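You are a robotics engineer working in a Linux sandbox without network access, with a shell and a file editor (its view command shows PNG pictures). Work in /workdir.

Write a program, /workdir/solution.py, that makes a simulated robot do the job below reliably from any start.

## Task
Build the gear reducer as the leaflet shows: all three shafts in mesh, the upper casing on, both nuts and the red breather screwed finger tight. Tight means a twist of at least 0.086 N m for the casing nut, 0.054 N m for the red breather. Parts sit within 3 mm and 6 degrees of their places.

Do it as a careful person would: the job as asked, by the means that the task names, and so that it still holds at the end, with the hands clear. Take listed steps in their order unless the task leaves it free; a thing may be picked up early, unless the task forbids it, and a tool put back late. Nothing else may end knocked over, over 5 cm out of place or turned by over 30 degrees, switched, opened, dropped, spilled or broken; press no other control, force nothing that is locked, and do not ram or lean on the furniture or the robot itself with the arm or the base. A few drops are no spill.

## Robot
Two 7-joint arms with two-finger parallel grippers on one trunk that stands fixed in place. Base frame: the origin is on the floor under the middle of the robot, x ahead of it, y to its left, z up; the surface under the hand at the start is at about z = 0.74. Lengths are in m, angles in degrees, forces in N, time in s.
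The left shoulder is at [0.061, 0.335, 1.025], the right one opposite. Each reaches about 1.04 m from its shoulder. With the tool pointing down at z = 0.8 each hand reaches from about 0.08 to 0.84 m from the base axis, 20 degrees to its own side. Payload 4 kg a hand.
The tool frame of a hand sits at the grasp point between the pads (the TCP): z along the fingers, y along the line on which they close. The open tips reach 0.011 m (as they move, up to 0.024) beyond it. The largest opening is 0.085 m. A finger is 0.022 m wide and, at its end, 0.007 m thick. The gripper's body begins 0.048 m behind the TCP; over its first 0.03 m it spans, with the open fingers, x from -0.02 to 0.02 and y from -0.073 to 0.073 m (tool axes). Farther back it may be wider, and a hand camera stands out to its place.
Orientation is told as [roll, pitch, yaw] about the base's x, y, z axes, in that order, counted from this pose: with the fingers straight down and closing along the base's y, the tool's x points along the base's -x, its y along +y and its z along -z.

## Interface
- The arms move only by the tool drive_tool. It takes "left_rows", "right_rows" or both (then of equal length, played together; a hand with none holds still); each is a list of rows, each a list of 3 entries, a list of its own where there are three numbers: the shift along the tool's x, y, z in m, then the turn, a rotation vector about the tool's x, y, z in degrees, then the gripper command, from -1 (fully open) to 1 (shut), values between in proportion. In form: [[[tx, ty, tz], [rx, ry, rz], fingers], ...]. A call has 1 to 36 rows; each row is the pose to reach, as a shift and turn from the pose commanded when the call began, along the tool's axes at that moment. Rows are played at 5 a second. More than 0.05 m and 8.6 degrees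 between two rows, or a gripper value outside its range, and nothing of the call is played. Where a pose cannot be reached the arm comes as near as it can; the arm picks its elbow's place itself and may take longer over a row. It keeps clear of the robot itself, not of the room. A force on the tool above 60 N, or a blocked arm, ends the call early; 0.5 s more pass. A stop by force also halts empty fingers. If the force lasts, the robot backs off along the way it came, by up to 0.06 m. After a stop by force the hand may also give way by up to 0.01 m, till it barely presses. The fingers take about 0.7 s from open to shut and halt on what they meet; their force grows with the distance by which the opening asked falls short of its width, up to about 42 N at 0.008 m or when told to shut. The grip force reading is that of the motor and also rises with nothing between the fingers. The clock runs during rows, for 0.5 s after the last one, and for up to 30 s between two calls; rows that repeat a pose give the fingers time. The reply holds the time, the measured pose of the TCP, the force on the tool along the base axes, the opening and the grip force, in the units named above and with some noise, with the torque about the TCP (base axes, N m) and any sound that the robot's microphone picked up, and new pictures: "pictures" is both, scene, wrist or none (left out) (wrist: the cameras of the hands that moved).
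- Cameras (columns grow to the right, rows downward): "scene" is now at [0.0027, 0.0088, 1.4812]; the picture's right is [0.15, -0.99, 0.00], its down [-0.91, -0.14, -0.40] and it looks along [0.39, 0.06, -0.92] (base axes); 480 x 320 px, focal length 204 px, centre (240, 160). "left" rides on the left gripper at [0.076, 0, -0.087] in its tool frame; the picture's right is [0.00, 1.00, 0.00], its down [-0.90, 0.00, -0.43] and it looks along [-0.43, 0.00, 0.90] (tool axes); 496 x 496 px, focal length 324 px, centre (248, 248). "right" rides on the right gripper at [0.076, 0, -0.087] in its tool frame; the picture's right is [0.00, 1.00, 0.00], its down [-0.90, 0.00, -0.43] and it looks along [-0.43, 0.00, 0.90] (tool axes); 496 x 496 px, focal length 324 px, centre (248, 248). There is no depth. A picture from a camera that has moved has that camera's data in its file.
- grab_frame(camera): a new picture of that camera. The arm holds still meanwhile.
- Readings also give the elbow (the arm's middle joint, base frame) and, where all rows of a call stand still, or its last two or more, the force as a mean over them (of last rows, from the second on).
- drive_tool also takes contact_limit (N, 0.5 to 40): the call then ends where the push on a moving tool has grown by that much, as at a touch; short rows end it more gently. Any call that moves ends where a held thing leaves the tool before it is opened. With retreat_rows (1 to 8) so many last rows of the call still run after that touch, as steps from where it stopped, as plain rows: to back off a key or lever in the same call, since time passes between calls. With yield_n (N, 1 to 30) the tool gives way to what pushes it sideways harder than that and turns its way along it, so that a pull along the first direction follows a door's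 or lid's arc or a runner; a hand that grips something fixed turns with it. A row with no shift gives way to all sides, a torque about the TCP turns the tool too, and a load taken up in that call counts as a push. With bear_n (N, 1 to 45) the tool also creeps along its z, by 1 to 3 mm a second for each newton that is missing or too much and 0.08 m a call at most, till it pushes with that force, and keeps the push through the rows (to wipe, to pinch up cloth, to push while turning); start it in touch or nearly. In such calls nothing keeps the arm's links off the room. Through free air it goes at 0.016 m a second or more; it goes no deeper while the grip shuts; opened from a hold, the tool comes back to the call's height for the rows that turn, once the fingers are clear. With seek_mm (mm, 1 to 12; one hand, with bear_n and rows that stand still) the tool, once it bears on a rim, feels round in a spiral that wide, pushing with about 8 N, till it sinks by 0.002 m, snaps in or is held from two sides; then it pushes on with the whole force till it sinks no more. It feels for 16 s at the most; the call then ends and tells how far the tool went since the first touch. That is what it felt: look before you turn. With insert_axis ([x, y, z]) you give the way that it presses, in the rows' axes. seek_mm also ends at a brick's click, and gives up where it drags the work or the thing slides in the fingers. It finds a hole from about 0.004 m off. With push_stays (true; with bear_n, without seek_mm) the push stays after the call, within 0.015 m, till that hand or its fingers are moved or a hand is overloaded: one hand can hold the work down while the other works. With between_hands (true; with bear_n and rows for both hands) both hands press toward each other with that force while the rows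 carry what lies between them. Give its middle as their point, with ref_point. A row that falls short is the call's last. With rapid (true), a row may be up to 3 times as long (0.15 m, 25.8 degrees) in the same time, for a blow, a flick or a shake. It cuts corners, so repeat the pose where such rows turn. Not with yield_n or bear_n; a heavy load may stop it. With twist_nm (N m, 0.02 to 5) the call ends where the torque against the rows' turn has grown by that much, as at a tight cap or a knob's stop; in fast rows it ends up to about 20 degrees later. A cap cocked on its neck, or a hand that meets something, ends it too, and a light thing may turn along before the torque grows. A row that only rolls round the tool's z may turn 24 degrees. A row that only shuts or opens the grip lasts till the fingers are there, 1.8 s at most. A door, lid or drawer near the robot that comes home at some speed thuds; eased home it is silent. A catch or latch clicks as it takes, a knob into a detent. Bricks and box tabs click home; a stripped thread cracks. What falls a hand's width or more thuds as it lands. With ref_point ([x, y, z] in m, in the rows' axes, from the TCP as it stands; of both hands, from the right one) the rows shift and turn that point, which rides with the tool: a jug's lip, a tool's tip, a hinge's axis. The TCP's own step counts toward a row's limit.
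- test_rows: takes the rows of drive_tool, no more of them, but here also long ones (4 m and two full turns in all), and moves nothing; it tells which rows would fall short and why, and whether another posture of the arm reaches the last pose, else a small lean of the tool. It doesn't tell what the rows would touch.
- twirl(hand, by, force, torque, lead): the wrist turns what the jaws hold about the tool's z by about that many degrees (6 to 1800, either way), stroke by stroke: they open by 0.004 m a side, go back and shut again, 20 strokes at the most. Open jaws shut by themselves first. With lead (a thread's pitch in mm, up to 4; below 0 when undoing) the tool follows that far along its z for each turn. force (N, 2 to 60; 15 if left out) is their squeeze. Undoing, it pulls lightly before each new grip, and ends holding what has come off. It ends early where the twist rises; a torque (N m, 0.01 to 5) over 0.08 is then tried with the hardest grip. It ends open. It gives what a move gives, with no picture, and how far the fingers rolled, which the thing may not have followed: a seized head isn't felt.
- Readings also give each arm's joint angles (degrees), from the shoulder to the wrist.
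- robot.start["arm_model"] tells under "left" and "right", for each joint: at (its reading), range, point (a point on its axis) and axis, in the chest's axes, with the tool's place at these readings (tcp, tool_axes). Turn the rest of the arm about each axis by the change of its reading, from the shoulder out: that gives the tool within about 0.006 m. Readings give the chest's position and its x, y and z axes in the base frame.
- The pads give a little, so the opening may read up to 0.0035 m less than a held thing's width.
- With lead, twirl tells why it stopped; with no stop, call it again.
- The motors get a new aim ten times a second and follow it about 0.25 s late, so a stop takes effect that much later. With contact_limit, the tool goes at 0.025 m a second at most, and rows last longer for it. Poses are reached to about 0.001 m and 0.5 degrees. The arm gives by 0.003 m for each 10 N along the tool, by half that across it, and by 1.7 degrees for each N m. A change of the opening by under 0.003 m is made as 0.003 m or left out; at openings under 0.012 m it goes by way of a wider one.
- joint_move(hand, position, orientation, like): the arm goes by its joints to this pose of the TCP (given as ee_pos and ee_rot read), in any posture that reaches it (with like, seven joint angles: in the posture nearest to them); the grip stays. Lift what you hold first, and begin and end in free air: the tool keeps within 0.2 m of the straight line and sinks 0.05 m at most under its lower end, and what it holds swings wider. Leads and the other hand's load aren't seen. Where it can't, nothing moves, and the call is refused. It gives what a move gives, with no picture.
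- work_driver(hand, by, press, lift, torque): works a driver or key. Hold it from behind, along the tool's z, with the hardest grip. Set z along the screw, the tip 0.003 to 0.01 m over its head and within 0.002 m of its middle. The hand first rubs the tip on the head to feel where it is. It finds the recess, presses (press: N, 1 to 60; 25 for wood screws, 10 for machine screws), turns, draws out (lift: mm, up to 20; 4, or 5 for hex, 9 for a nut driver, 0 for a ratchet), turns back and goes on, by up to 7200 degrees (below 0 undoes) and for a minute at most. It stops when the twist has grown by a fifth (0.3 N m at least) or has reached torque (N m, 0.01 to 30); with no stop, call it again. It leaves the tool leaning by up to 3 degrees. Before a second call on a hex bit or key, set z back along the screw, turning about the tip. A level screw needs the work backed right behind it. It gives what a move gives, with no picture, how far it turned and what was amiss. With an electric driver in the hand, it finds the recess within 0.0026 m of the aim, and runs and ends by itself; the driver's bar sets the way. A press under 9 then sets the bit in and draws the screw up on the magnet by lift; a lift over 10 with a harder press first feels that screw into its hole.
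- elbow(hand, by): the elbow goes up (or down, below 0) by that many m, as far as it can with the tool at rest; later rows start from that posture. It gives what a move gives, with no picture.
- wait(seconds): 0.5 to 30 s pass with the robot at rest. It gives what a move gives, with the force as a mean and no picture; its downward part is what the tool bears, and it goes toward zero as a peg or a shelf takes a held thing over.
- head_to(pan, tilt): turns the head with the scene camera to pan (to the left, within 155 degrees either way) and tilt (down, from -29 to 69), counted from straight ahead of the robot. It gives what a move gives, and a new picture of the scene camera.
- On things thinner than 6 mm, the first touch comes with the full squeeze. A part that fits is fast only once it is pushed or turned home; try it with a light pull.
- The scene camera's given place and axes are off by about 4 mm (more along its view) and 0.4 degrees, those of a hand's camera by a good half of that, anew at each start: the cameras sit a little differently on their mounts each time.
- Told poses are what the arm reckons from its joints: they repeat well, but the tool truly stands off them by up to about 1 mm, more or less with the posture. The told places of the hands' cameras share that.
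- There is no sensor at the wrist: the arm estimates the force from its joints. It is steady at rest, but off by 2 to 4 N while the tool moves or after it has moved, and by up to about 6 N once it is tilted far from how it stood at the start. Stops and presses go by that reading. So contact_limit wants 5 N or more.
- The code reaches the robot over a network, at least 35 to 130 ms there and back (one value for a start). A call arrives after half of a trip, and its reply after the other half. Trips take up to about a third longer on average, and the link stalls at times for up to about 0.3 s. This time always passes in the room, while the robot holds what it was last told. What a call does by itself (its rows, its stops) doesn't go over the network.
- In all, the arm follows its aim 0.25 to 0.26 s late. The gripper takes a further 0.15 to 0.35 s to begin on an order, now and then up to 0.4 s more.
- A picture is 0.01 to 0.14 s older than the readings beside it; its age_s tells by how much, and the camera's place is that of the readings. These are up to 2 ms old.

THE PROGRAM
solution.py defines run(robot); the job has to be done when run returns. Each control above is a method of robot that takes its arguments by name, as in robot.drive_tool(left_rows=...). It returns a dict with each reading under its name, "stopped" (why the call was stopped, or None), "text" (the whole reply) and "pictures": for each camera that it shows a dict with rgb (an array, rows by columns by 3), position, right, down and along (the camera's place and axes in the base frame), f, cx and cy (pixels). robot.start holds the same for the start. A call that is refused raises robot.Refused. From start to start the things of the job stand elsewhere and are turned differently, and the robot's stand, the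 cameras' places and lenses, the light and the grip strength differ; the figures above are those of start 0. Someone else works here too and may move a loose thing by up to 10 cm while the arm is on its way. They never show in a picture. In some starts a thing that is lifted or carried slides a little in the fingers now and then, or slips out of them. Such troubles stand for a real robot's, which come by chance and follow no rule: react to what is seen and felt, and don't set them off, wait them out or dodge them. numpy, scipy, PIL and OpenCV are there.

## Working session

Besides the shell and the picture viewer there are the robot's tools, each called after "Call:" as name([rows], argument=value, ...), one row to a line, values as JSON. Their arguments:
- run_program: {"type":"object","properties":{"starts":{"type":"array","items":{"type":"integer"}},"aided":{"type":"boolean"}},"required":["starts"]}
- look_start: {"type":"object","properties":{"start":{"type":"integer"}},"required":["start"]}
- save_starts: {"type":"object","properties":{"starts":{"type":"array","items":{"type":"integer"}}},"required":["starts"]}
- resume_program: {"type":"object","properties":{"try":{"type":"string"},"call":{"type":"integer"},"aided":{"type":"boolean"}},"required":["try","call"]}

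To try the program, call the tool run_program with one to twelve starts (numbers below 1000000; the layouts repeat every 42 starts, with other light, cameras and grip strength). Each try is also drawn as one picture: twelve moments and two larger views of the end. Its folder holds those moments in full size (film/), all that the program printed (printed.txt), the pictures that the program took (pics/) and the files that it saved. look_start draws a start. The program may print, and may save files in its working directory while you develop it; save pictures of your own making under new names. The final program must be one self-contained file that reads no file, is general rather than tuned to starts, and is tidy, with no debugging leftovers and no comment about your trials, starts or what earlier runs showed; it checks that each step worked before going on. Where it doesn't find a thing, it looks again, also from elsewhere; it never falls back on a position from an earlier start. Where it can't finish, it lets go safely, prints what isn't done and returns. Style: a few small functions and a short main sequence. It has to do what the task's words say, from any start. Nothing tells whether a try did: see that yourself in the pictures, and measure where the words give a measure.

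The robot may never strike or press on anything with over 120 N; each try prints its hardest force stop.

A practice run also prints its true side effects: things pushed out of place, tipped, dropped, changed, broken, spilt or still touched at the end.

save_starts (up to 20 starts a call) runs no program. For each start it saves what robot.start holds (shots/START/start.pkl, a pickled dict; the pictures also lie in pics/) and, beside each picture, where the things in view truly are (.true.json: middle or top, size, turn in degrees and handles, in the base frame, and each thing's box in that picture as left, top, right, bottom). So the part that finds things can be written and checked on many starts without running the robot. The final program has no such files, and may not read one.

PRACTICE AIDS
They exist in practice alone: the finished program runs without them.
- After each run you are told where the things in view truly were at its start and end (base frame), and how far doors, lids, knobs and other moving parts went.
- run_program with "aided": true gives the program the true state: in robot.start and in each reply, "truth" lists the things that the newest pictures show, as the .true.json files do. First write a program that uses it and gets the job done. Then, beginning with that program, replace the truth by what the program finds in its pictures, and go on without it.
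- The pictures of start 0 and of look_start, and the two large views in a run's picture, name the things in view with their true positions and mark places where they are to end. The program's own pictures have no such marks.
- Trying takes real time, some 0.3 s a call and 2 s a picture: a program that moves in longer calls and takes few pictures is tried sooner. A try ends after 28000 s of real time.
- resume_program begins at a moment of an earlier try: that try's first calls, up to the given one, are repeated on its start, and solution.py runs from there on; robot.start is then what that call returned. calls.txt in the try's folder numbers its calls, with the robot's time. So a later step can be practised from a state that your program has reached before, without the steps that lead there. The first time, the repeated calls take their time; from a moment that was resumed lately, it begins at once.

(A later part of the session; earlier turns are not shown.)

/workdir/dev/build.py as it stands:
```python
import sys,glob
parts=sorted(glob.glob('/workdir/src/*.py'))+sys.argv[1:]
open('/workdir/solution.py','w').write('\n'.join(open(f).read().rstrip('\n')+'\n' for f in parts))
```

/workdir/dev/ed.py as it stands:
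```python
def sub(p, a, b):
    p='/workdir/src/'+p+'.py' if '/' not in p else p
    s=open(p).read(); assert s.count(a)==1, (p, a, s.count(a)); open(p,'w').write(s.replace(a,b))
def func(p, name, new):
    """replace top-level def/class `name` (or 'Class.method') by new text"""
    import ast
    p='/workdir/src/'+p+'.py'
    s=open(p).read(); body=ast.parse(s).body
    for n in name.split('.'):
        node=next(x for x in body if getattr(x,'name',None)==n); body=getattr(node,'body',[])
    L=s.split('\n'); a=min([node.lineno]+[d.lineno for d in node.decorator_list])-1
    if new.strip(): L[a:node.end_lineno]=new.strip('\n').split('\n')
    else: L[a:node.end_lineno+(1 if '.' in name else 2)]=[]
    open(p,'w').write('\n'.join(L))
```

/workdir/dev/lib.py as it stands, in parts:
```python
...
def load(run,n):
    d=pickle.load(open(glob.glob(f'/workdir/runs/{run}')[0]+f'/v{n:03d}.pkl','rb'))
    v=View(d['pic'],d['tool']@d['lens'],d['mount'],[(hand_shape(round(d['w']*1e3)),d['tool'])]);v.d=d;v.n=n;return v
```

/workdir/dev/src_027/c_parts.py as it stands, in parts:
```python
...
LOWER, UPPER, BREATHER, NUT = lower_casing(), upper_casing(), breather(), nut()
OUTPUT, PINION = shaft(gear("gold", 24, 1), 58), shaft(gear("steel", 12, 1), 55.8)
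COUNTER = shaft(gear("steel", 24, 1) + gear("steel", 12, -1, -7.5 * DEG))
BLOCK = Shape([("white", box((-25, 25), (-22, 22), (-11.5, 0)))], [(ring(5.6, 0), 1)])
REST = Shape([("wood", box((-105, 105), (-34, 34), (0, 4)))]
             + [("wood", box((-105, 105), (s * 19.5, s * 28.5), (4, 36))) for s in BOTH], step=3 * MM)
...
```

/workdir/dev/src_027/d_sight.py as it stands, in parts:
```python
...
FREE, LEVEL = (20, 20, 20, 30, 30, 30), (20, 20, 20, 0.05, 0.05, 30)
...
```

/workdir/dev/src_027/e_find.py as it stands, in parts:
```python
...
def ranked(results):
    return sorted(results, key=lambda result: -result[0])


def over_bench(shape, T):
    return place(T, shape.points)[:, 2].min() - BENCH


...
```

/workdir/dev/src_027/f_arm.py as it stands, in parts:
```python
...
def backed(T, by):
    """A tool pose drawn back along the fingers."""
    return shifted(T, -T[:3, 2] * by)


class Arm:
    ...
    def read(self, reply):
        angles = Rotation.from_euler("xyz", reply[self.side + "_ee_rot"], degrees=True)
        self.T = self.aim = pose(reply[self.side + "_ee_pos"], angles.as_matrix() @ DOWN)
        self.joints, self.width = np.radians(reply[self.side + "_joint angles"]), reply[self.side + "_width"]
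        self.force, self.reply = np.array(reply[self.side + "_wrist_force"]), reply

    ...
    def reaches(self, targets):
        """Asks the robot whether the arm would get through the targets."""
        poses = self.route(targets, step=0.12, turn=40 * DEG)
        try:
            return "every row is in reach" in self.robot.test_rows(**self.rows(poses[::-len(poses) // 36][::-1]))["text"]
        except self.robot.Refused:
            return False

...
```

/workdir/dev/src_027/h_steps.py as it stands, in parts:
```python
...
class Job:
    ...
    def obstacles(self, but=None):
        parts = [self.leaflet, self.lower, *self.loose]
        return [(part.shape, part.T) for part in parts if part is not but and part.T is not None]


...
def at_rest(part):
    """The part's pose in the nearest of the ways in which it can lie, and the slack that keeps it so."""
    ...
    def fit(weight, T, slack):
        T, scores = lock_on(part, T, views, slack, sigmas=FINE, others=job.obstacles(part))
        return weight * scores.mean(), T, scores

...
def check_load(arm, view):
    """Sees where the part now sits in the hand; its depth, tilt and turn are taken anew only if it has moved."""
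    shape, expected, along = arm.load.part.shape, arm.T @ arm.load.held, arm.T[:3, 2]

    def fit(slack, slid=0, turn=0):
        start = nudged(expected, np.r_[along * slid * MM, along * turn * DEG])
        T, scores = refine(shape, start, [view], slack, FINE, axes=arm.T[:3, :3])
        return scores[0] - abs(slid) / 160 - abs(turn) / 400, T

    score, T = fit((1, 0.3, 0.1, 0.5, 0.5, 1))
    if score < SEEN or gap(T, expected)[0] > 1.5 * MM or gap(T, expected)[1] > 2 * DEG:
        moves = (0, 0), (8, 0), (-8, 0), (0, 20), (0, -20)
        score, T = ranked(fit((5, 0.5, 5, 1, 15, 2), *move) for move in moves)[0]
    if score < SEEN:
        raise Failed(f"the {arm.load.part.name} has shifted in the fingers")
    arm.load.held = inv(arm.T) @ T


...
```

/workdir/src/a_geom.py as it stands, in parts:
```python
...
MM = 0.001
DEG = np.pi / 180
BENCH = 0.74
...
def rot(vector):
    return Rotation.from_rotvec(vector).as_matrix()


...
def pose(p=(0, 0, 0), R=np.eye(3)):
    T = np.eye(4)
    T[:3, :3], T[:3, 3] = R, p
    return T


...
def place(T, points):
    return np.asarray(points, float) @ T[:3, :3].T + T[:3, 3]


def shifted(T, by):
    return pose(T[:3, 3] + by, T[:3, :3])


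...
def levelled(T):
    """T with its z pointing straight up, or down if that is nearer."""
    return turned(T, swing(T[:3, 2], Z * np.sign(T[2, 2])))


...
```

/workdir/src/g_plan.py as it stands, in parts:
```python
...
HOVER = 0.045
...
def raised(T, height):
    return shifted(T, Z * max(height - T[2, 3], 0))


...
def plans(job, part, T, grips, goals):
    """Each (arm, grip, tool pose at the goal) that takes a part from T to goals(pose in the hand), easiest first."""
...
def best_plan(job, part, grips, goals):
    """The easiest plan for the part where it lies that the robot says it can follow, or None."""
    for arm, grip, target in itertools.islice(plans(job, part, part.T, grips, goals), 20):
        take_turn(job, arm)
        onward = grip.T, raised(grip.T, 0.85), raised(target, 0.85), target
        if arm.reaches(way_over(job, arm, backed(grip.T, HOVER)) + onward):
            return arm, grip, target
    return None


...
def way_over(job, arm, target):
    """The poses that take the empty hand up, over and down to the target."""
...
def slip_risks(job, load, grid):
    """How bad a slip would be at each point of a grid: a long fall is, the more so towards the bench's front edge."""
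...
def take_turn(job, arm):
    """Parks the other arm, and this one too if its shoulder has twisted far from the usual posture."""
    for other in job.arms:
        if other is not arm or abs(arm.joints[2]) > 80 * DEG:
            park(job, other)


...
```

View /workdir/dev/m.png

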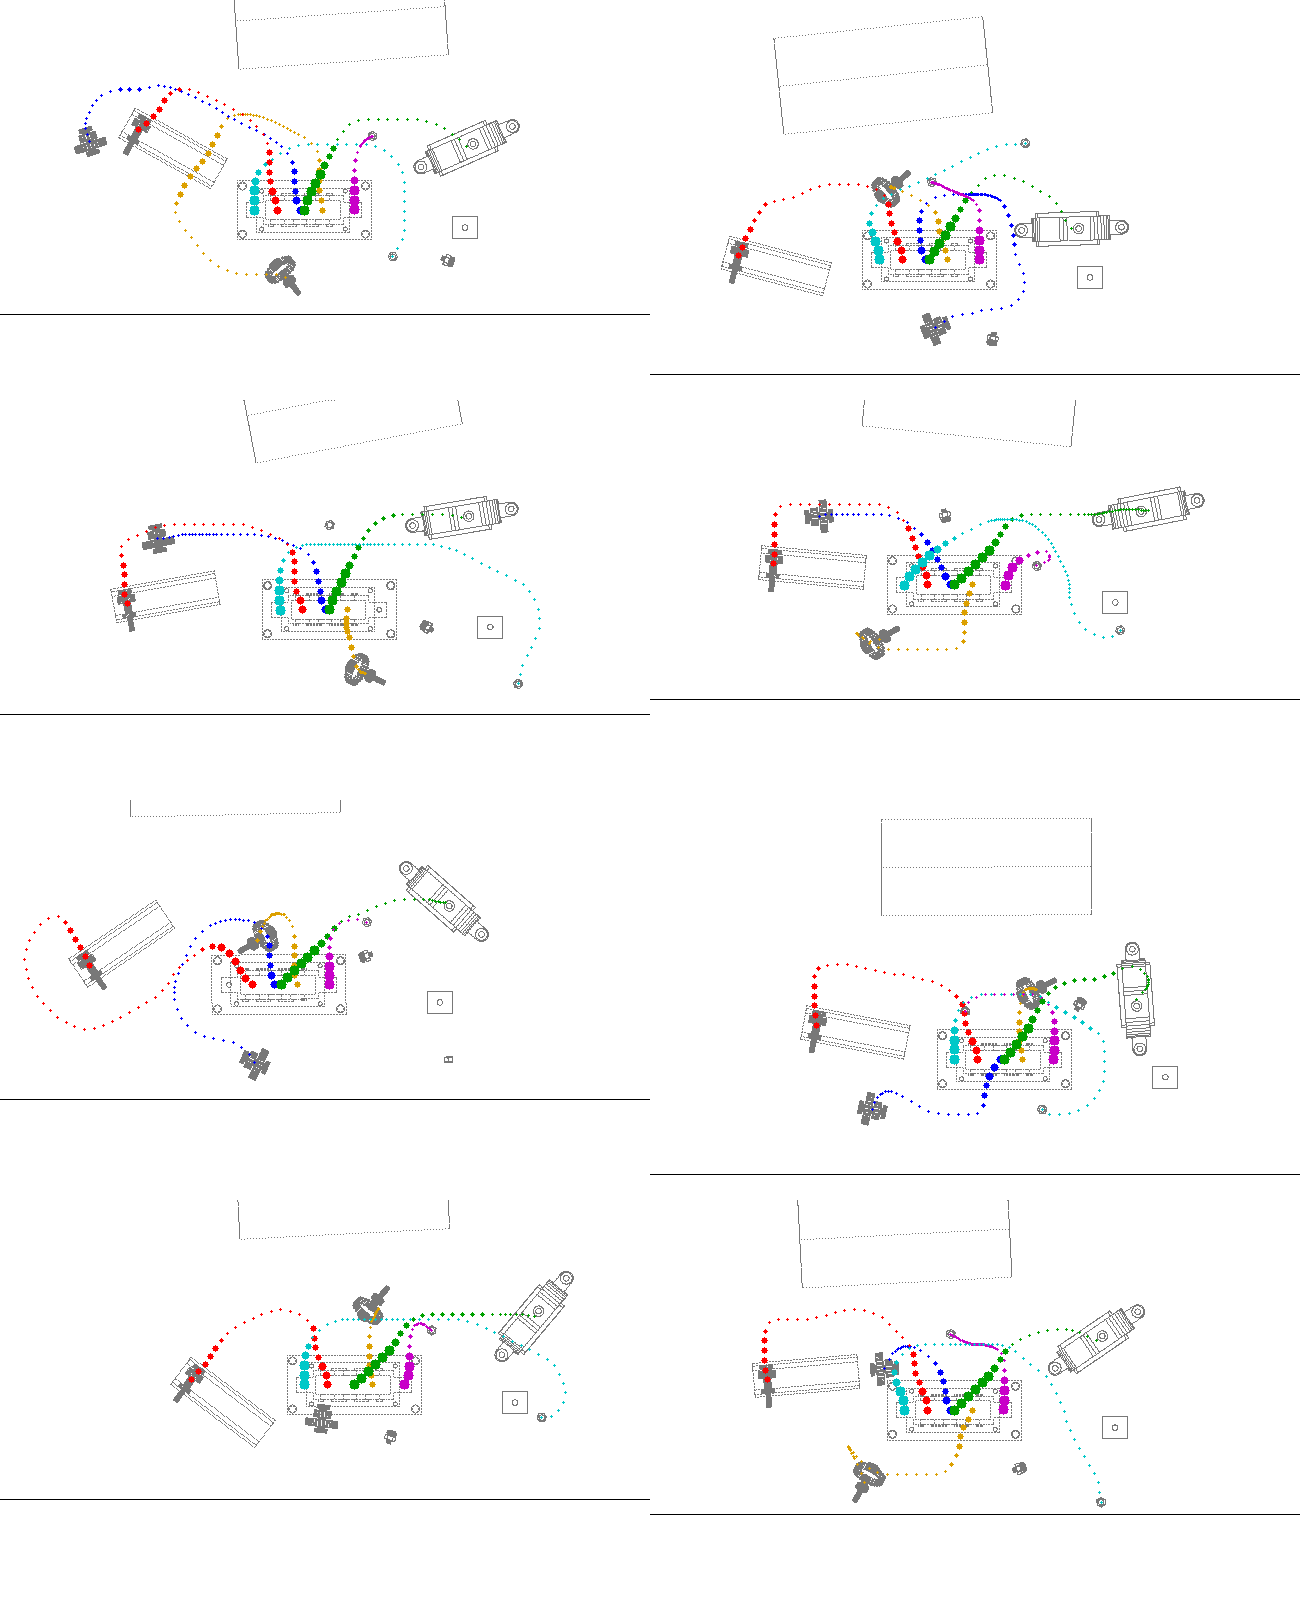

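```bash
cd /workdir && cat > dev/p33.py <<'EOF'
exec(open('/workdir/dev/ed.py').read())
func('g_plan', 'slip_risks', '''def slip_risks(job, load, grid):
    """How bad a slip would be at each point of a grid: a long fall is, the more so near an open edge of the bench."""
    points = np.vstack([place(T, shape.points) for shape, T in job.obstacles(load.part)])
    tops = np.zeros(grid.shape[:2])
    np.maximum.at(tops.reshape(-1), cKDTree(grid.reshape(-1, 2)).query(points[:, :2])[1], points[:, 2] - BENCH)
    size = 2 * round(max(load.part.shape.radius, 0.04) / 0.01) + 1
    falls = cv2.dilate(tops, cv2.getStructuringElement(cv2.MORPH_ELLIPSE, (size, size)))
    (x, y), low, high = grid.transpose(2, 0, 1), job.spots.min(0) - 0.04, job.spots.max(0) + 0.04
    sheltered = np.maximum.accumulate(tops, axis=1) > 0.03
    inland = np.minimum.reduce([x - low[0] + sheltered, y - low[1], high[1] - y])
    return (0.015 + 3 * falls + 2 * cv2.blur(falls, (5, 5)) + np.exp(-inland / (0.04 + 3 * falls))).ravel()
''')
EOF
python3 dev/p33.py;  python3 dev/t30.py 026_start48 | cut -c5- | grep -v nut; cat dev/l.sh dev/ev.sh; grep -n "STEP\|MISHAP\|DONE" runs/027_start62/log.txt | cut -c1-200 | tail -22
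```

```text
start48 output shaft left 30 0.0 0.3s room 19 maxturn 5.9 high rows 8 max 73
start48 countershaft left 39 0.0 0.4s room 23 maxturn 6.9 high rows 6 max 93
start48 pinion shaft left 24 0.0 0.4s room 31 maxturn 6.8 high rows 14 max 93
start48 upper casing right 26 0.0 0.5s room 17 maxturn 5.9 high rows 9 max 103
#!/bin/bash
# dev/l.sh RUN from to : log lines of calls
awk -v a=$2 -v b=$3 '!/^#/{c=$1} c>=a && c<=b' runs/$1/log.txt | grep -v '^# view' | sed -E 's/ M\[[^]]*\]//; s/pictures=wrist/pic/; s/contact_limit/cl/' | cut -c1-${4:-200}
#!/bin/bash
# dev/ev.sh RUN : events
awk '!/^#/{c=$1} /^# view/{if(!a)a=$3;b=$3;next} /^# (STEP|DROP|MISHAP|GIVEN|likeness|RSS|relay|seated|plan .* none|find )/{if(a)printf "   [v%s-%s]\n",a,b;a="";print c,$0}' runs/$1/log.txt | sed -E 's/ x\[[^]]*\]//; s/# //' | cut -c1-${2:-150} | awk '/STEP 2 /{p=1} p'
167:# STEP 3 countershaft
177:# MISHAP the countershaft is not where it was
179:# STEP 4 countershaft
273:# MISHAP the left arm: stopped in row 7 (left hand): the held thing left the tool
275:# STEP 5 countershaft
395:# MISHAP the left arm: stopped in row 3 (left hand): the held thing left the tool
397:# STEP 6 countershaft
518:# DONE 6 call 398 cpu 50
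519:# STEP 7 pinion shaft
567:# DONE 7 call 427 cpu 9
568:# STEP 8 upper casing
615:# DONE 8 call 456 cpu 9
616:# STEP 9 casing nut
679:# DONE 9 call 504 cpu 10
680:# STEP 10 casing nut
745:# DONE 10 call 554 cpu 12
746:# STEP 11 red breather
796:# MISHAP no way was found to take the red breather
798:# STEP 12 red breather
869:# MISHAP no way was found to take the red breather
871:# STEP 13 red breather
996:# DONE 13 call 760 cpu 14
```

```bash
cd /workdir && sed -n 746,797p runs/027_start62/log.txt | grep -v '^# view' | sed -E 's/ M\[[^]]*\]//; s/ F\[[^]]*\]//' | cut -c1-210; sed -n 855,869p runs/027_start62/log.txt | cut -c1-160; grep -n "plan\|relay" runs/027_start62/log.txt | tail -6 | cut -c1-260
```

```text
# STEP 11 red breather
555 1367.0 l D 21 p[351.1 620.1 980.9] r[0.0 -0.1 90.0] w85.1 g0.0 q[-54.0 18.0 -12.0 98.0 4.0 64.0 131.0]   
557 1369.9 r D 11 p[396.9 -425.4 835.4] r[0.0 35.0 -89.9] w84.7 g0.0 q[-22.0 40.0 25.0 109.0 -43.0 69.0 164.0]   
558 1370.7 r D 1 pictures=wrist p[396.9 -425.6 835.6] r[0.1 34.9 -89.9] w84.7 g0.0 q[-22.0 40.0 25.0 109.0 -43.0 69.0 164.0]   
560 1372.9 r D 7 p[396.7 -378.2 846.7] r[0.0 5.2 -89.9] w84.7 g0.1 q[12.0 25.0 34.0 123.0 -29.0 41.0 132.0]   
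561 1373.7 r D 1 pictures=wrist p[396.5 -378.3 846.5] r[0.0 5.2 -89.9] w84.7 g0.1 q[12.0 25.0 34.0 123.0 -29.0 41.0 132.0]   
# settle plug block v[140, 141] [395.8, -380.9, 751.5] z[-0.0, 0.0, 1.0] x[0.002, -1.0, 0.0] moved [0.1, -0.2, -0.0] s[0.79, 0.81]
563 1376.3 r D 9 p[536.0 -254.1 852.4] r[0.3 34.9 -89.6] w84.7 g0.1 q[-0.0 42.0 19.0 98.0 -52.0 66.0 139.0]   
564 1377.1 r D 1 pictures=wrist p[536.0 -254.2 852.5] r[0.4 34.9 -89.6] w84.7 g0.0 q[-0.0 42.0 19.0 98.0 -52.0 66.0 139.0]   
566 1379.5 r D 7 p[535.5 -203.2 844.4] r[0.0 5.1 -90.1] w84.7 g0.0 q[32.0 40.0 33.0 96.0 -32.0 54.0 105.0]   
567 1380.3 r D 1 pictures=wrist p[535.6 -203.3 844.7] r[0.0 5.2 -90.1] w84.7 g0.1 q[32.0 40.0 33.0 96.0 -32.0 54.0 105.0]   
# settle red breather v[142, 143] [536.4, -206.7, 749.4] z[0.859, -0.508, 0.07] x[0.06, -0.035, -0.998] moved [0.4, -0.7, -0.1] s[0.54, 0.47]
# settle red breather v[142, 143] [536.4, -206.7, 747.9] z[0.856, -0.515, 0.049] x[0.053, -0.007, -0.999] moved [0.4, -0.7, -1.5] s[0.59, 0.51]
# plan red breather right grip [558.0, -219.5, 769.1] z[-0.518, 0.306, -0.799] x[-0.687, 0.407, 0.602] to [408.4, -368.3, 777.9] z[-0.533, -0.535, -0.656] x[0.463, 0.465, -0.755]
569 1384.7 r D 15 p[581.1 -233.8 805.0] r[0.1 37.1 -30.7] w84.7 g0.0 q[3.0 69.0 10.0 45.0 -26.0 101.0 156.0]   
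570 1385.5 r D 1 pictures=wrist p[581.0 -233.8 805.1] r[0.1 37.1 -30.8] w84.7 g0.0 q[3.0 69.0 10.0 45.0 -26.0 101.0 156.0]   
# reach_for BREATHER v[144] [536.5, -206.7, 749.3] z[0.854, -0.515, 0.068] x[0.058, -0.036, -0.998] moved [0.2, 0.0, -0.1] [-0.0, 0.1, -0.5] s[0.58]
571 1387.5 r D 3 p[581.0 -233.8 805.1] r[0.1 37.1 -30.8] w31.2 g0.0 q[3.0 69.0 10.0 45.0 -26.0 101.0 156.0]   
572 1388.5 r D 2 p[568.6 -225.4 784.9] r[0.1 37.1 -30.8] w31.2 g0.1 q[4.0 68.0 10.0 50.0 -26.0 96.0 157.0]   
573 1390.5 r D 7 contact_limit=10 p[558.4 -219.5 768.9] r[0.1 37.1 -30.7] w31.2 g0.0 q[5.0 68.0 11.0 54.0 -27.0 93.0 158.0]   
574 1392.1 r D 3 p[558.3 -219.7 768.6] r[0.1 37.1 -30.8] w20.0 g23.8 q[5.0 68.0 11.0 54.0 -27.0 93.0 158.0]   
575 1393.3 r D 3 p[558.5 -219.6 783.0] r[0.1 37.1 -30.8] w20.0 g23.7 q[5.0 67.0 11.0 54.0 -27.0 94.0 158.0]   
576 1394.3 r D 1 pictures=wrist p[558.5 -219.5 782.7] r[0.1 37.1 -30.8] w20.0 g24.0 q[5.0 67.0 11.0 54.0 -27.0 94.0 158.0]   
# check_load BREATHER v[145] [536.7, -206.3, 763.4] z[0.857, -0.514, 0.051] x[0.045, -0.023, -0.999] moved [-0.1, 0.2, 0.0] [0.7, 0.7, 0.2] s[0.54]
578 1401.1 r D 24 p[408.5 -368.3 801.5] r[0.2 -49.4 -135.1] w19.6 g23.8 q[45.0 70.0 58.0 90.0 -17.0 79.0 60.0]   
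# carry  [1.3s]
579 1401.9 r D 1 pictures=wrist p[408.5 -368.1 801.6] r[0.2 -49.4 -135.1] w19.6 g23.8 q[45.0 70.0 58.0 90.0 -17.0 79.0 60.0]   
# check_load BREATHER v[146] [396.4, -381.1, 774.9] z[-0.028, 0.001, 1.0] x[-0.709, -0.704, -0.019] moved [0.2, -0.4, -0.0] [-0.3, -1.0, -0.4] s[0.51]
# true_up BLOCK v[146] [396.3, -379.5, 752.1] z[0.0, 0.0, 1.0] x[-0.002, -1.0, 0.0] moved [0.5, 1.4, 0.6] [-0.0, 0.0, -0.3] s[0.6]
580 1403.4 r D 4 p[408.4 -366.6 789.3] r[-1.7 -50.7 -133.6] w19.6 g24.2 q[44.0 72.0 56.0 89.0 -17.0 80.0 59.0]   
581 1405.2 r D 6 contact_limit=10 p[409.2 -366.2 778.7] r[-1.7 -50.9 -133.6] w19.6 g24.0 q[44.0 73.0 56.0 88.0 -18.0 80.0 59.0]   
# short 0.26004250852107447
582 1407.2 r D 3 p[409.1 -366.1 778.8] r[-1.8 -50.9 -133.6] w30.8 g0.0 q[44.0 73.0 56.0 88.0 -18.0 80.0 59.0]   
583 1408.8 r D 5 p[434.2 -342.2 806.8] r[-1.7 -50.2 -133.6] w30.8 g0.0 q[44.0 71.0 57.0 82.0 -17.0 86.0 58.0]   
585 1413.6 r D 20 p[396.1 -424.8 834.4] r[-0.1 34.9 -90.1] w85.1 g0.1 q[-21.0 41.0 27.0 110.0 -44.0 70.0 165.0]   
586 1414.4 r D 1 pictures=wrist p[396.1 -424.7 834.5] r[-0.1 34.9 -90.1] w85.1 g0.0 q[-21.0 41.0 27.0 110.0 -44.0 70.0 165.0]   
588 1416.6 r D 7 p[396.4 -377.6 846.2] r[0.1 5.3 -90.1] w85.1 g0.1 q[16.0 26.0 38.0 123.0 -31.0 42.0 134.0]   
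589 1417.4 r D 1 pictures=wrist p[396.6 -377.5 846.3] r[0.1 5.3 -90.1] w85.1 g0.1 q[16.0 26.0 38.0 123.0 -31.0 42.0 134.0]   
# settle red breather v[147, 148] [396.1, -379.6, 747.0] z[-0.0, -0.0, 1.0] x[-0.596, -0.803, -0.0] moved [0.1, 0.0, -0.0] s[0.71, 0.34]
# plan red breather none
# relay FAILED no way was found to take the red breather
# MISHAP no way was found to take the red breather
# ENDED 11 call 589 cpu 5
647 1495.7 r D 1 pictures=wrist p[688.5 -470.4 929.2] r[9.0 11.7 -42.5] F[2.0 -0.1 4.4] M[-0.38 0.19 -0.04] w85.1 g0.2 q[-19.0 60.0 -0.0 32.0 -12.0 95.0 155.0] 
# view 166
# still shaft rest 0.59
# still plug block 0.56
# still red breather 0.48
649 1500.1 r D 12 p[396.2 -425.9 835.0] r[-0.1 35.0 -90.0] F[3.0 0.9 5.2] M[-0.35 0.36 0.32] w85.1 g0.1 q[-38.0 39.0 2.0 108.0 -32.0 61.0 152.0]   
650 1500.8 r D 1 pictures=wrist p[396.3 -425.9 835.4] r[-0.1 35.0 -89.9] F[2.9 0.8 5.5] M[-0.41 0.37 0.32] w85.1 g0.1 q[-38.0 39.0 2.0 108.0 -32.0 61.0 152.0]  
# view 167
652 1503.1 r D 7 p[396.2 -377.8 847.5] r[0.2 5.0 -90.0] F[0.1 0.6 2.5] M[-0.15 0.04 -0.1] w85.1 g0.1 q[-2.0 23.0 14.0 123.0 -17.0 38.0 118.0]   
653 1503.9 r D 1 pictures=wrist p[396.1 -377.8 847.3] r[0.2 5.0 -89.9] F[0.1 0.6 2.4] M[-0.17 0.06 -0.09] w85.1 g0.2 q[-2.0 23.0 14.0 123.0 -17.0 38.0 118.0]   
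# view 168
# settle red breather v[167, 168] [396.1, -380.0, 747.0] z[-0.0, -0.0, 1.0] x[-0.582, -0.813, -0.0] moved [0.0, -0.1, 0.0] s[0.69, 0.31]
# plan red breather none
# relay FAILED no way was found to take the red breather
# MISHAP no way was found to take the red breather
763:# plan red breather right grip [558.0, -219.5, 769.1] z[-0.518, 0.306, -0.799] x[-0.687, 0.407, 0.602] to [408.4, -368.3, 777.9] z[-0.533, -0.535, -0.656] x[0.463, 0.465, -0.755]
794:# plan red breather none
795:# relay FAILED no way was found to take the red breather
867:# plan red breather none
868:# relay FAILED no way was found to take the red breather
942:# plan red breather right grip [396.0, -380.2, 778.3] z[0.0, 0.0, -1.0] x[-0.896, -0.444, 0.0] to [430.0, -72.1, 874.7] z[0.0, -0.0, -1.0] x[0.004, -1.0, 0.0]
```

```bash
cd /workdir && cat > dev/p34.py <<'EOF'
exec(open('/workdir/dev/ed.py').read())
func('h_steps', 'at_rest', '''def at_rest(part):
    """The part's pose in the nearest of the ways in which it can lie, and the slack that keeps it so."""
    x, y, z = part.T[:3, 2]
    tilt, lift = min(part.rests, key=lambda rest: abs(rest[0] * DEG - np.arctan2(np.hypot(x, y), z)))
    T = pose(part.T[:3, 3], rot(Z * np.arctan2(y, x)) @ rot(Y * tilt * DEG)) if tilt % 180 else levelled(part.T)
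    above = over_bench(part.shape, T) - lift * MM
    return (shifted(T, -Z * above), (20, 20, 0.05, 0.05, 0.05, 30)) if above < 4 * MM else (T, LEVEL)
''')
EOF
python3 dev/p34.py; cat dev/t13.py | head -30; grep -n "radius" src/h_steps.py; python3 - <<'EOF'
exec(open('/workdir/dev/lib.py').read())
for n in 'OUTPUT PINION COUNTER BREATHER NUT BLOCK REST UPPER'.split(): print(n, eval(n).radius)
EOF
for s in 60 59; do dev/ev.sh 027_start$s | tail -22; done
```

```text
exec(open('/workdir/dev/lib.py').read())
import re,sys
# replays every settle of a small part with the present code and compares with the truth
def note(*a): pass
st=pickle.load(open('/workdir/runs/026_start43/state1.pkl','rb'))
class R: start=st['start']
job=Job(R); parts=[job.leaflet,job.lower,*job.loose]
_l=lock_on; S=[]
def lock_on(*a,**k):
    r=_l(*a,**k); S.append(round(float(r[1].mean()),2)); return r
for f in sorted(glob.glob(f'/workdir/runs/{sys.argv[1]}/log.txt')):
    run=f.split('/')[-2]; seen=set()
    for l in open(f):
        m=re.match(r'# settle (casing nut|red breather) v\[(\d+), (\d+)\] \[([^]]*)\] z\[([^]]*)\] x\[([^]]*)\]',l)
        if not m or m.group(2) in seen: continue
        seen.add(m.group(2))
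        p0,z,x=[np.array(eval(m.group(k))) for k in (4,5,6)]
        if abs(z[2])>0.97: continue
        V=[load(run,int(m.group(k))) for k in (2,3)]
        for p,T in zip(parts,V[1].d['parts']): p.T=T
        part=min([p for p in parts if p.name==m.group(1) and p.T is not None],key=lambda p:norm(p.T[:3,3]-p0/1e3))
        Rm=np.column_stack([x,np.cross(z,x),z]); u,_,vt=np.linalg.svd(Rm); part.T=pose(p0/1e3,u@vt)
        S.clear()
        try: settle(job,part,V)
        except Failed as e: print(run,m.group(2),'FAILED',S); continue
        mid=place(part.T,(0,0,0.0059 if part is job.breather else 0))
        tr=[np.array(t['centre']) for v in V for t in v.d['truth'] if t['name']==part.name]
        e=min((mid-t for t in tr),key=norm) if tr else np.full(3,np.nan)
        print(run,m.group(2),part.name[:3],'zz',z[2],'->',round(part.T[2,2],2),S,np.round(e*1e3,1))
119:    fits = [fit(1.3, *at_rest(part))] if part.shape.radius < 0.04 else []
228:    room = np.minimum([norm(edges - spot[:2], axis=1).min() for spot in job.spots], inland) - part.shape.radius
OUTPUT 0.05819490927494303
PINION 0.05600256659760202
COUNTER 0.035956536262548994
BREATHER 0.01997799135377018
NUT 0.010302543375303012
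BLOCK 0.03500336200370616
REST 0.11423659658795862
UPPER 0.1140888969455398
187 seated [0.4, 0.2, 0.4] z[0.002, 0.013, 1.0]
187 seated [0.3, -0.4, 0.2] z[-0.0, -0.001, 1.0]
187 seated [0.0, 0.5, 0.4] z[-0.007, -0.017, 1.0]
187 STEP 5 upper casing
   [v52-53]
194 MISHAP the upper casing is not where it was
194 STEP 6 upper casing
   [v54-71]
252 likeness upper casing [0.63]
252 find upper casing [491.2, -243.9, 740.4] z[-0.005, 0.0, 1.0] [3.5s]
   [v72-78]
280 seated [0.3, 0.4, -0.2] z[-0.001, -0.001, 1.0]
280 STEP 7 casing nut
   [v79-85]
328 seated [-0.4, -0.2, -0.5] z[-0.0, -0.0, 1.0]
328 STEP 8 casing nut
   [v86-92]
378 seated [-0.1, -0.3, -0.3] z[-0.0, 0.0, 1.0]
378 STEP 9 red breather
   [v93-106]
471 seated [-0.4, -0.1, 1.3] z[-0.0, 0.0, 1.0]
474 RSS 292
266 seated [0.1, -0.3, 0.7] z[0.0, -0.002, 1.0]
266 seated [-0.4, 1.1, 0.6] z[-0.011, -0.017, 1.0]
266 STEP 6 upper casing
   [v74-80]
299 seated [0.3, -0.1, 0.5] z[-0.002, 0.02, 1.0]
299 STEP 7 casing nut
   [v81-87]
350 seated [-0.0, -0.5, 0.4] z[-0.0, 0.0, 1.0]
350 STEP 8 casing nut
   [v88-94]
398 seated [0.1, -0.3, 0.2] z[0.0, 0.0, 1.0]
398 STEP 9 red breather
   [v95-98]
410 plan red breather none
   [v99-100]
427 relay red breather [10.2s]
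   [v101-105]
449 MISHAP the red breather has shifted in the fingers
449 STEP 10 red breather
   [v106-137]
595 seated [0.1, -0.6, 0.2] z[0.0, 0.0, 1.0]
598 RSS 399
```

```bash
cd /workdir && dev/l.sh 027_start59 404 449 230 | sed -E 's/ F\[[^]]*\]//' | grep -v "^# test" | tail -32; grep -c "^# test" runs/027_start*/log.txt; grep "^# test" runs/027_start60/log.txt | cut -c1-150 | sed -E 's/[0-9.]+/N/g' | sort | uniq -c | sort -rn | head -5
```

```text
430 1148.4 r D 14 p[480.0 -329.2 852.3] r[0.3 35.1 -89.8] w85.3 g0.1 q[-23.0 38.0 0.0 104.0 -38.0 59.0 140.0]   
431 1149.2 r D 1 pic p[480.1 -329.2 852.4] r[0.3 35.1 -89.8] w85.3 g0.1 q[-23.0 38.0 0.0 104.0 -38.0 59.0 140.0]   
433 1151.4 r D 7 p[479.2 -278.5 844.7] r[0.0 5.0 -90.0] w85.3 g0.3 q[14.0 30.0 15.0 109.0 -18.0 43.0 103.0]   
434 1152.2 r D 1 pic p[479.3 -278.5 844.8] r[0.0 5.0 -89.9] w85.3 g0.0 q[14.0 30.0 15.0 109.0 -18.0 43.0 103.0]   
# settle red breather v[101, 102] [480.9, -281.0, 749.4] z[0.86, 0.505, 0.07] x[0.06, 0.035, -0.998] moved [0.0, -0.0, -0.0] s[0.63, 0.54]
# settle red breather v[101, 102] [480.9, -280.9, 749.3] z[0.861, 0.504, 0.069] x[0.05, 0.051, -0.997] moved [0.0, 0.0, -0.0] s[0.63, 0.55]
# plan red breather right grip [502.6, -268.2, 769.1] z[-0.519, -0.305, -0.799] x[-0.689, -0.404, 0.602] to [540.4, -363.1, 778.0] z[0.197, -0.729, -0.656] x[-0.171, 0.633, -0.755]
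436 1160.2 r D 24 p[510.0 -262.1 849.6] r[23.4 1.7 112.8] w85.3 g0.0 q[41.0 60.0 61.0 77.0 -35.0 88.0 -48.0]   
437 1163.8 r D 15 p[525.5 -254.7 805.4] r[0.0 37.0 30.5] w85.3 g0.0 q[38.0 77.0 69.0 58.0 -41.0 106.0 -133.0]   
438 1166.6 r elbow hand=right by=0.2 p[525.6 -254.8 805.4] r[-0.1 36.9 30.5] w85.3 g0.1 q[20.0 64.0 11.0 57.0 1.0 95.0 -161.0]   
439 1167.4 r D 1 pic p[525.6 -254.7 805.3] r[0.0 36.9 30.5] w85.3 g0.0 q[20.0 64.0 11.0 57.0 1.0 95.0 -161.0]   
# reach_for BREATHER v[103] [480.7, -279.8, 749.2] z[0.861, 0.504, 0.067] x[0.058, 0.034, -0.998] moved [-0.2, 1.2, -0.2] [-0.1, 0.1, -0.1] s[0.65]
440 1169.2 r D 3 p[525.6 -254.7 805.3] r[0.0 37.0 30.5] w31.2 g0.0 q[20.0 64.0 11.0 57.0 1.0 95.0 -161.0]   
441 1170.3 r D 2 p[513.4 -261.2 784.3] r[0.0 37.1 30.5] w31.2 g0.0 q[20.0 64.0 11.0 61.0 1.0 91.0 -161.0]   
442 1172.3 r D 7 cl=10 p[502.8 -266.9 768.6] r[0.0 37.1 30.5] w31.2 g0.0 q[20.0 64.0 12.0 65.0 1.0 87.0 -161.0]   
443 1174.1 r D 3 p[502.8 -266.8 768.5] r[0.0 37.1 30.5] w20.0 g36.7 q[20.0 64.0 12.0 65.0 1.0 87.0 -161.0]   
444 1175.4 r D 3 p[503.0 -266.6 782.9] r[0.0 37.1 30.5] w20.0 g36.5 q[20.0 63.0 12.0 65.0 1.0 88.0 -161.0]   
445 1176.2 r D 1 pic p[502.9 -266.6 782.5] r[0.0 37.1 30.5] w20.0 g37.2 q[20.0 63.0 12.0 65.0 1.0 88.0 -161.0]   
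# check_load BREATHER v[104] [480.7, -279.6, 763.3] z[0.854, 0.519, 0.046] x[0.038, 0.026, -0.999] moved [-0.2, 0.0, 0.1] [-0.5, 1.1, 0.9] s[0.62]
447 1184.8 r D 26 p[472.6 -382.9 787.2] r[35.6 -11.1 -170.1] w19.5 g36.9 q[6.0 48.0 -16.0 106.0 54.0 61.0 -48.0]   
448 1190.0 r D 23 p[540.3 -363.1 800.4] r[-0.3 -49.0 -74.7] w19.5 g36.9 q[11.0 54.0 -21.0 103.0 73.0 71.0 24.0]   
# carry  [2.6s]
449 1190.9 r D 1 pic p[540.4 -363.2 800.7] r[-0.3 -49.0 -74.8] w19.5 g36.7 q[11.0 54.0 -21.0 103.0 73.0 71.0 24.0]   
# check_load BREATHER v[105] [544.9, -378.7, 772.1] z[0.002, -0.018, 1.0] x[0.249, -0.968, -0.018] moved [-0.1, 1.3, -1.6] [0.1, -1.1, -0.7] s[0.49]
# check_load BREATHER v[105] [544.3, -376.5, 772.2] z[0.087, -0.303, 0.949] x[0.249, -0.916, -0.316] moved [-0.6, 3.6, -1.5] [16.7, 3.8, -0.0] s[0.29]
# check_load BREATHER v[105] [548.7, -391.4, 768.0] z[0.054, -0.144, 0.988] x[0.261, -0.953, -0.153] moved [2.3, -5.5, -0.4] [7.3, 1.8, 0.1] s[0.28]
# check_load BREATHER v[105] [543.8, -371.7, 779.4] z[0.015, -0.065, 0.998] x[0.284, -0.956, -0.067] moved [0.4, 2.6, 0.4] [2.8, -0.5, 1.4] s[0.26]
# check_load BREATHER v[105] [545.1, -377.7, 772.6] z[-0.201, -0.205, 0.958] x[0.044, -0.979, -0.201] moved [0.2, 2.4, -1.1] [8.6, 2.2, 0.3] s[0.23]
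# check_load BREATHER v[105] [544.3, -380.4, 772.0] z[0.285, -0.014, 0.958] x[0.454, -0.879, -0.148] moved [-0.6, -0.3, -1.7] [5.6, 1.1, -0.6] s[0.22]
# MISHAP the red breather has shifted in the fingers
# ENDED 9 call 449 cpu 16
# STEP 10 red breather
runs/027_start57/log.txt:0
runs/027_start58/log.txt:0
runs/027_start59/log.txt:0
runs/027_start60/log.txt:17
runs/027_start61/log.txt:0
runs/027_start62/log.txt:0
      7 # test right hand would fall short: row N, N (row N: the arm would meet the robot's body; short by N m and N degrees; another postu
      4 # test right hand would fall short: row N, N, N, N, N (row N: the arm would meet the robot's body; short by N m and N degrees; an
      4 # test right hand would fall short: row N, N, N, N (row N: the arm would meet the robot's body; short by N m and N degrees; anothe
      1 # test right hand would fall short: row N, N, N, N, N, N, N, N, N (row N: the arm would meet the robot's body; short by N m and 
      1 # test right hand would fall short: row N, N, N, N, N, N, N (row N: the arm would meet the robot's body; short by N m and N de
```

```bash
cd /workdir && cat > dev/p35.py <<'EOF'
exec(open('/workdir/dev/ed.py').read())
sub('h_steps', "score, T = ranked(fit((5, 0.5, 5, 1, 15, 2), *move) for move in moves)[0]", "score, T = ranked([(score, T), *(fit((5, 0.5, 5, 1, 15, 2), *move) for move in moves)])[0]")
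EOF
python3 dev/p35.py; grep -n "^# test" runs/027_start60/log.txt | cut -d: -f1 | tr '\n' ' '; n=$(grep -n "^# test" runs/027_start60/log.txt | head -1 | cut -d: -f1); sed -n "$((n-4)),$((n+40))p" runs/027_start60/log.txt | grep -v "^# view" | sed -E 's/ M\[[^]]*\]//; s/ F\[[^]]*\]//' | cut -c1-200 | awk '!/^# test/ || (++k%5==1)'; grep "^# test" runs/026_start56/log.txt | cut -c1-150 | sed -E 's/[0-9.]+/N/g; s/(N, )+N/N/' | cut -c1-90| sort | uniq -c | sort -rn | head -5
```

```text
535 536 537 538 539 540 541 542 543 544 545 546 547 548 549 550 551 390 1011.8 r D 1 pictures=wrist p[277.6 -34.4 844.0] r[0.0 5.0 -90.0] w84.7 g0.0 q[41.0 24.0 -13.0 122.0 5.0 31.0 34.0]   
# settle red breather v[95, 96] [278.1, -36.9, 749.4] z[-0.971, 0.227, 0.07] x[-0.068, 0.016, -0.998] moved [0.6, 0.1, -0.0] s[0.58, 0.58]
# settle red breather v[95, 96] [278.1, -36.9, 749.3] z[-0.973, 0.226, 0.053] x[-0.22, -0.824, -0.522] moved [0.7, 0.1, 0.3] s[0.56, 0.6]
# test right hand would fall short: row 6, 7, 8, 9, 10 (row 6: the arm would meet the robot's body; short by 0.012 m and 18.0 degrees; an
# test right hand would fall short: row 6, 7, 8, 9, 10 (row 6: the arm would meet the robot's body; short by 0.012 m and 18.0 degrees; an
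# test right hand would fall short: row 6, 7, 8, 9 (row 6: the arm would meet the robot's body; short by 0.012 m and 18.0 degrees; anothe
# test right hand would fall short: row 6, 7 (row 6: the arm would meet the robot's body; short by 0.003 m and 5.0 degrees; another postu
# plan red breather right grip [253.6, -31.2, 769.1] z[0.586, -0.137, -0.799] x[-0.778, 0.182, -0.602] to [394.9, -212.3, 777.9] z[0.001, -0.755, -0.656] x[0.001, -0.656, 0.755]
409 1019.5 r D 19 p[226.8 -25.3 804.5] r[-0.3 -37.0 -13.2] w84.7 g0.0 q[90.0 39.0 -2.0 125.0 58.0 45.0 22.0]   
410 1020.3 r D 1 pictures=wrist p[226.9 -25.1 804.8] r[-0.2 -36.9 -13.3] w84.7 g0.0 q[90.0 39.0 -2.0 125.0 58.0 45.0 22.0]   
# reach_for BREATHER v[97] [278.3, -36.7, 749.7] z[-0.972, 0.225, 0.067] x[-0.065, 0.014, -0.998] moved [0.2, 0.1, 0.3] [-0.1, -0.1, 0.1] s[0.51]
411 1022.6 r D 3 p[226.9 -25.1 804.9] r[-0.2 -36.9 -13.3] w30.9 g0.0 q[90.0 39.0 -2.0 125.0 58.0 45.0 22.0]   
412 1023.6 r D 2 p[242.2 -28.2 784.8] r[-0.1 -37.4 -12.8] w30.9 g0.1 q[90.0 42.0 0.0 126.0 63.0 41.0 18.0]   
413 1025.6 r D 7 contact_limit=10 p[254.5 -30.5 769.1] r[-0.1 -37.4 -12.8] w30.9 g0.0 q[90.0 44.0 2.0 127.0 68.0 38.0 15.0]   
414 1027.2 r D 3 p[254.4 -30.6 769.2] r[-0.1 -37.4 -12.8] w20.1 g27.0 q[90.0 44.0 2.0 127.0 68.0 38.0 15.0]   
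415 1028.3 r D 3 p[254.2 -30.6 783.4] r[0.0 -37.4 -12.9] w20.1 g27.0 q[89.0 42.0 1.0 127.0 65.0 40.0 18.0]   
416 1029.2 r D 1 pictures=wrist p[254.2 -30.7 783.2] r[-0.1 -37.4 -12.8] w20.1 g26.7 q[89.0 42.0 1.0 127.0 65.0 40.0 17.0]   
# check_load BREATHER v[98] [278.5, -36.5, 764.0] z[-0.971, 0.234, 0.057] x[-0.055, 0.015, -0.998] moved [0.5, 0.3, 0.3] [0.1, -0.6, -0.5] s[0.53]
418 1037.0 r D 26 p[358.6 -137.2 787.0] r[35.1 10.8 -173.9] w20.1 g26.3 q[78.0 48.0 30.0 110.0 11.0 46.0 -59.0]   
419 1040.8 r D 16 p[394.8 -212.6 800.5] r[0.1 48.8 90.2] w20.1 g26.7 q[79.0 66.0 56.0 100.0 -11.0 63.0 -115.0]   
# carry  [1.9s]
420 1041.6 r D 1 pictures=wrist p[394.6 -212.5 800.7] r[0.1 48.8 90.3] w20.1 g27.4 q[79.0 66.0 56.0 100.0 -11.0 63.0 -115.0]   
# check_load BREATHER v[99] [394.9, -230.1, 774.6] z[-0.02, -0.005, 1.0] x[-0.008, -1.0, -0.005] moved [0.0, -0.1, 0.1] [-0.2, -0.5, -0.4] s[0.62]
# true_up BLOCK v[99] [394.5, -229.3, 752.1] z[-0.0, -0.0, 1.0] x[0.004, -1.0, -0.0] moved [-0.3, 0.9, 0.6] [-0.0, -0.0, 0.1] s[0.74]
421 1043.0 r D 4 p[394.8 -211.5 788.6] r[1.4 48.9 91.3] w20.1 g26.6 q[78.0 67.0 54.0 100.0 -11.0 63.0 -114.0]   
422 1044.8 r D 6 contact_limit=10 p[394.7 -211.5 778.0] r[2.2 49.6 91.8] w20.1 g26.4 q[78.0 69.0 54.0 98.0 -12.0 63.0 -115.0]   
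# short -0.14714618860778295
423 1046.8 r D 3 p[394.7 -211.5 778.1] r[2.2 49.7 91.9] w31.6 g0.1 q[78.0 69.0 54.0 98.0 -12.0 63.0 -115.0]   
     20 # test left hand would fall short: row N (row N: the arm would meet the other arm; short b
```

```bash
cd /workdir && cat > dev/p36.py <<'EOF'
exec(open('/workdir/dev/ed.py').read())
sub('g_plan', '''    for arm, grip, target in itertools.islice(plans(job, part, part.T, grips, goals), 20):
        take_turn(job, arm)
        onward = grip.T, raised(grip.T, 0.85), raised(target, 0.85), target
        if arm.reaches(way_over(job, arm, backed(grip.T, HOVER)) + onward):
            return arm, grip, target
    return None
''', '''    asked = []
    for arm, grip, target in itertools.islice(plans(job, part, part.T, grips, goals), 120):
        if asked.count(arm) < 25:
            asked.append(arm)
            take_turn(job, arm)
            onward = grip.T, raised(grip.T, 0.85), raised(target, 0.85), target
            if arm.reaches(way_over(job, arm, backed(grip.T, HOVER)) + onward):
                return arm, grip, target
    return None
''')
EOF
python3 dev/p36.py; python3 dev/build.py dev/hooks.py; cat dev/s.py
```

```text
import sys,glob,re
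# summary of runs: python3 dev/s.py 016 [pattern]
pat=sys.argv[2] if len(sys.argv)>2 else r'^(MISHAP|GIVEN|relay .*s.$|seated|short|pull|touch|plan .* none)'
for d in sorted(glob.glob(f'/workdir/runs/{sys.argv[1]}*')):
    print('==',d.split('/')[-1])
    line=''
    for l in open(d+'/log.txt'):
        if not l.startswith('#'): call=l.split()[0]; continue
        l=l[2:].strip()
        if l.startswith('STEP'):
            if line: print(line)
            line=f'{l[5:]}@{call}:'
        elif l.startswith('test'): line+='t'
        elif re.search(pat,l):
            l=re.sub(r'(-?\d+\.\d)\d+',r'\1',l)
            if l.startswith('seated'): l=l.split(' z')[0]
            line+=' | '+l.replace('MISHAP','!!').replace('the held thing left the tool','SLIP').replace('stopped in ','')[:70]+(f' @{call}' if 'MISHAP' in l else '')
    print(line)
```

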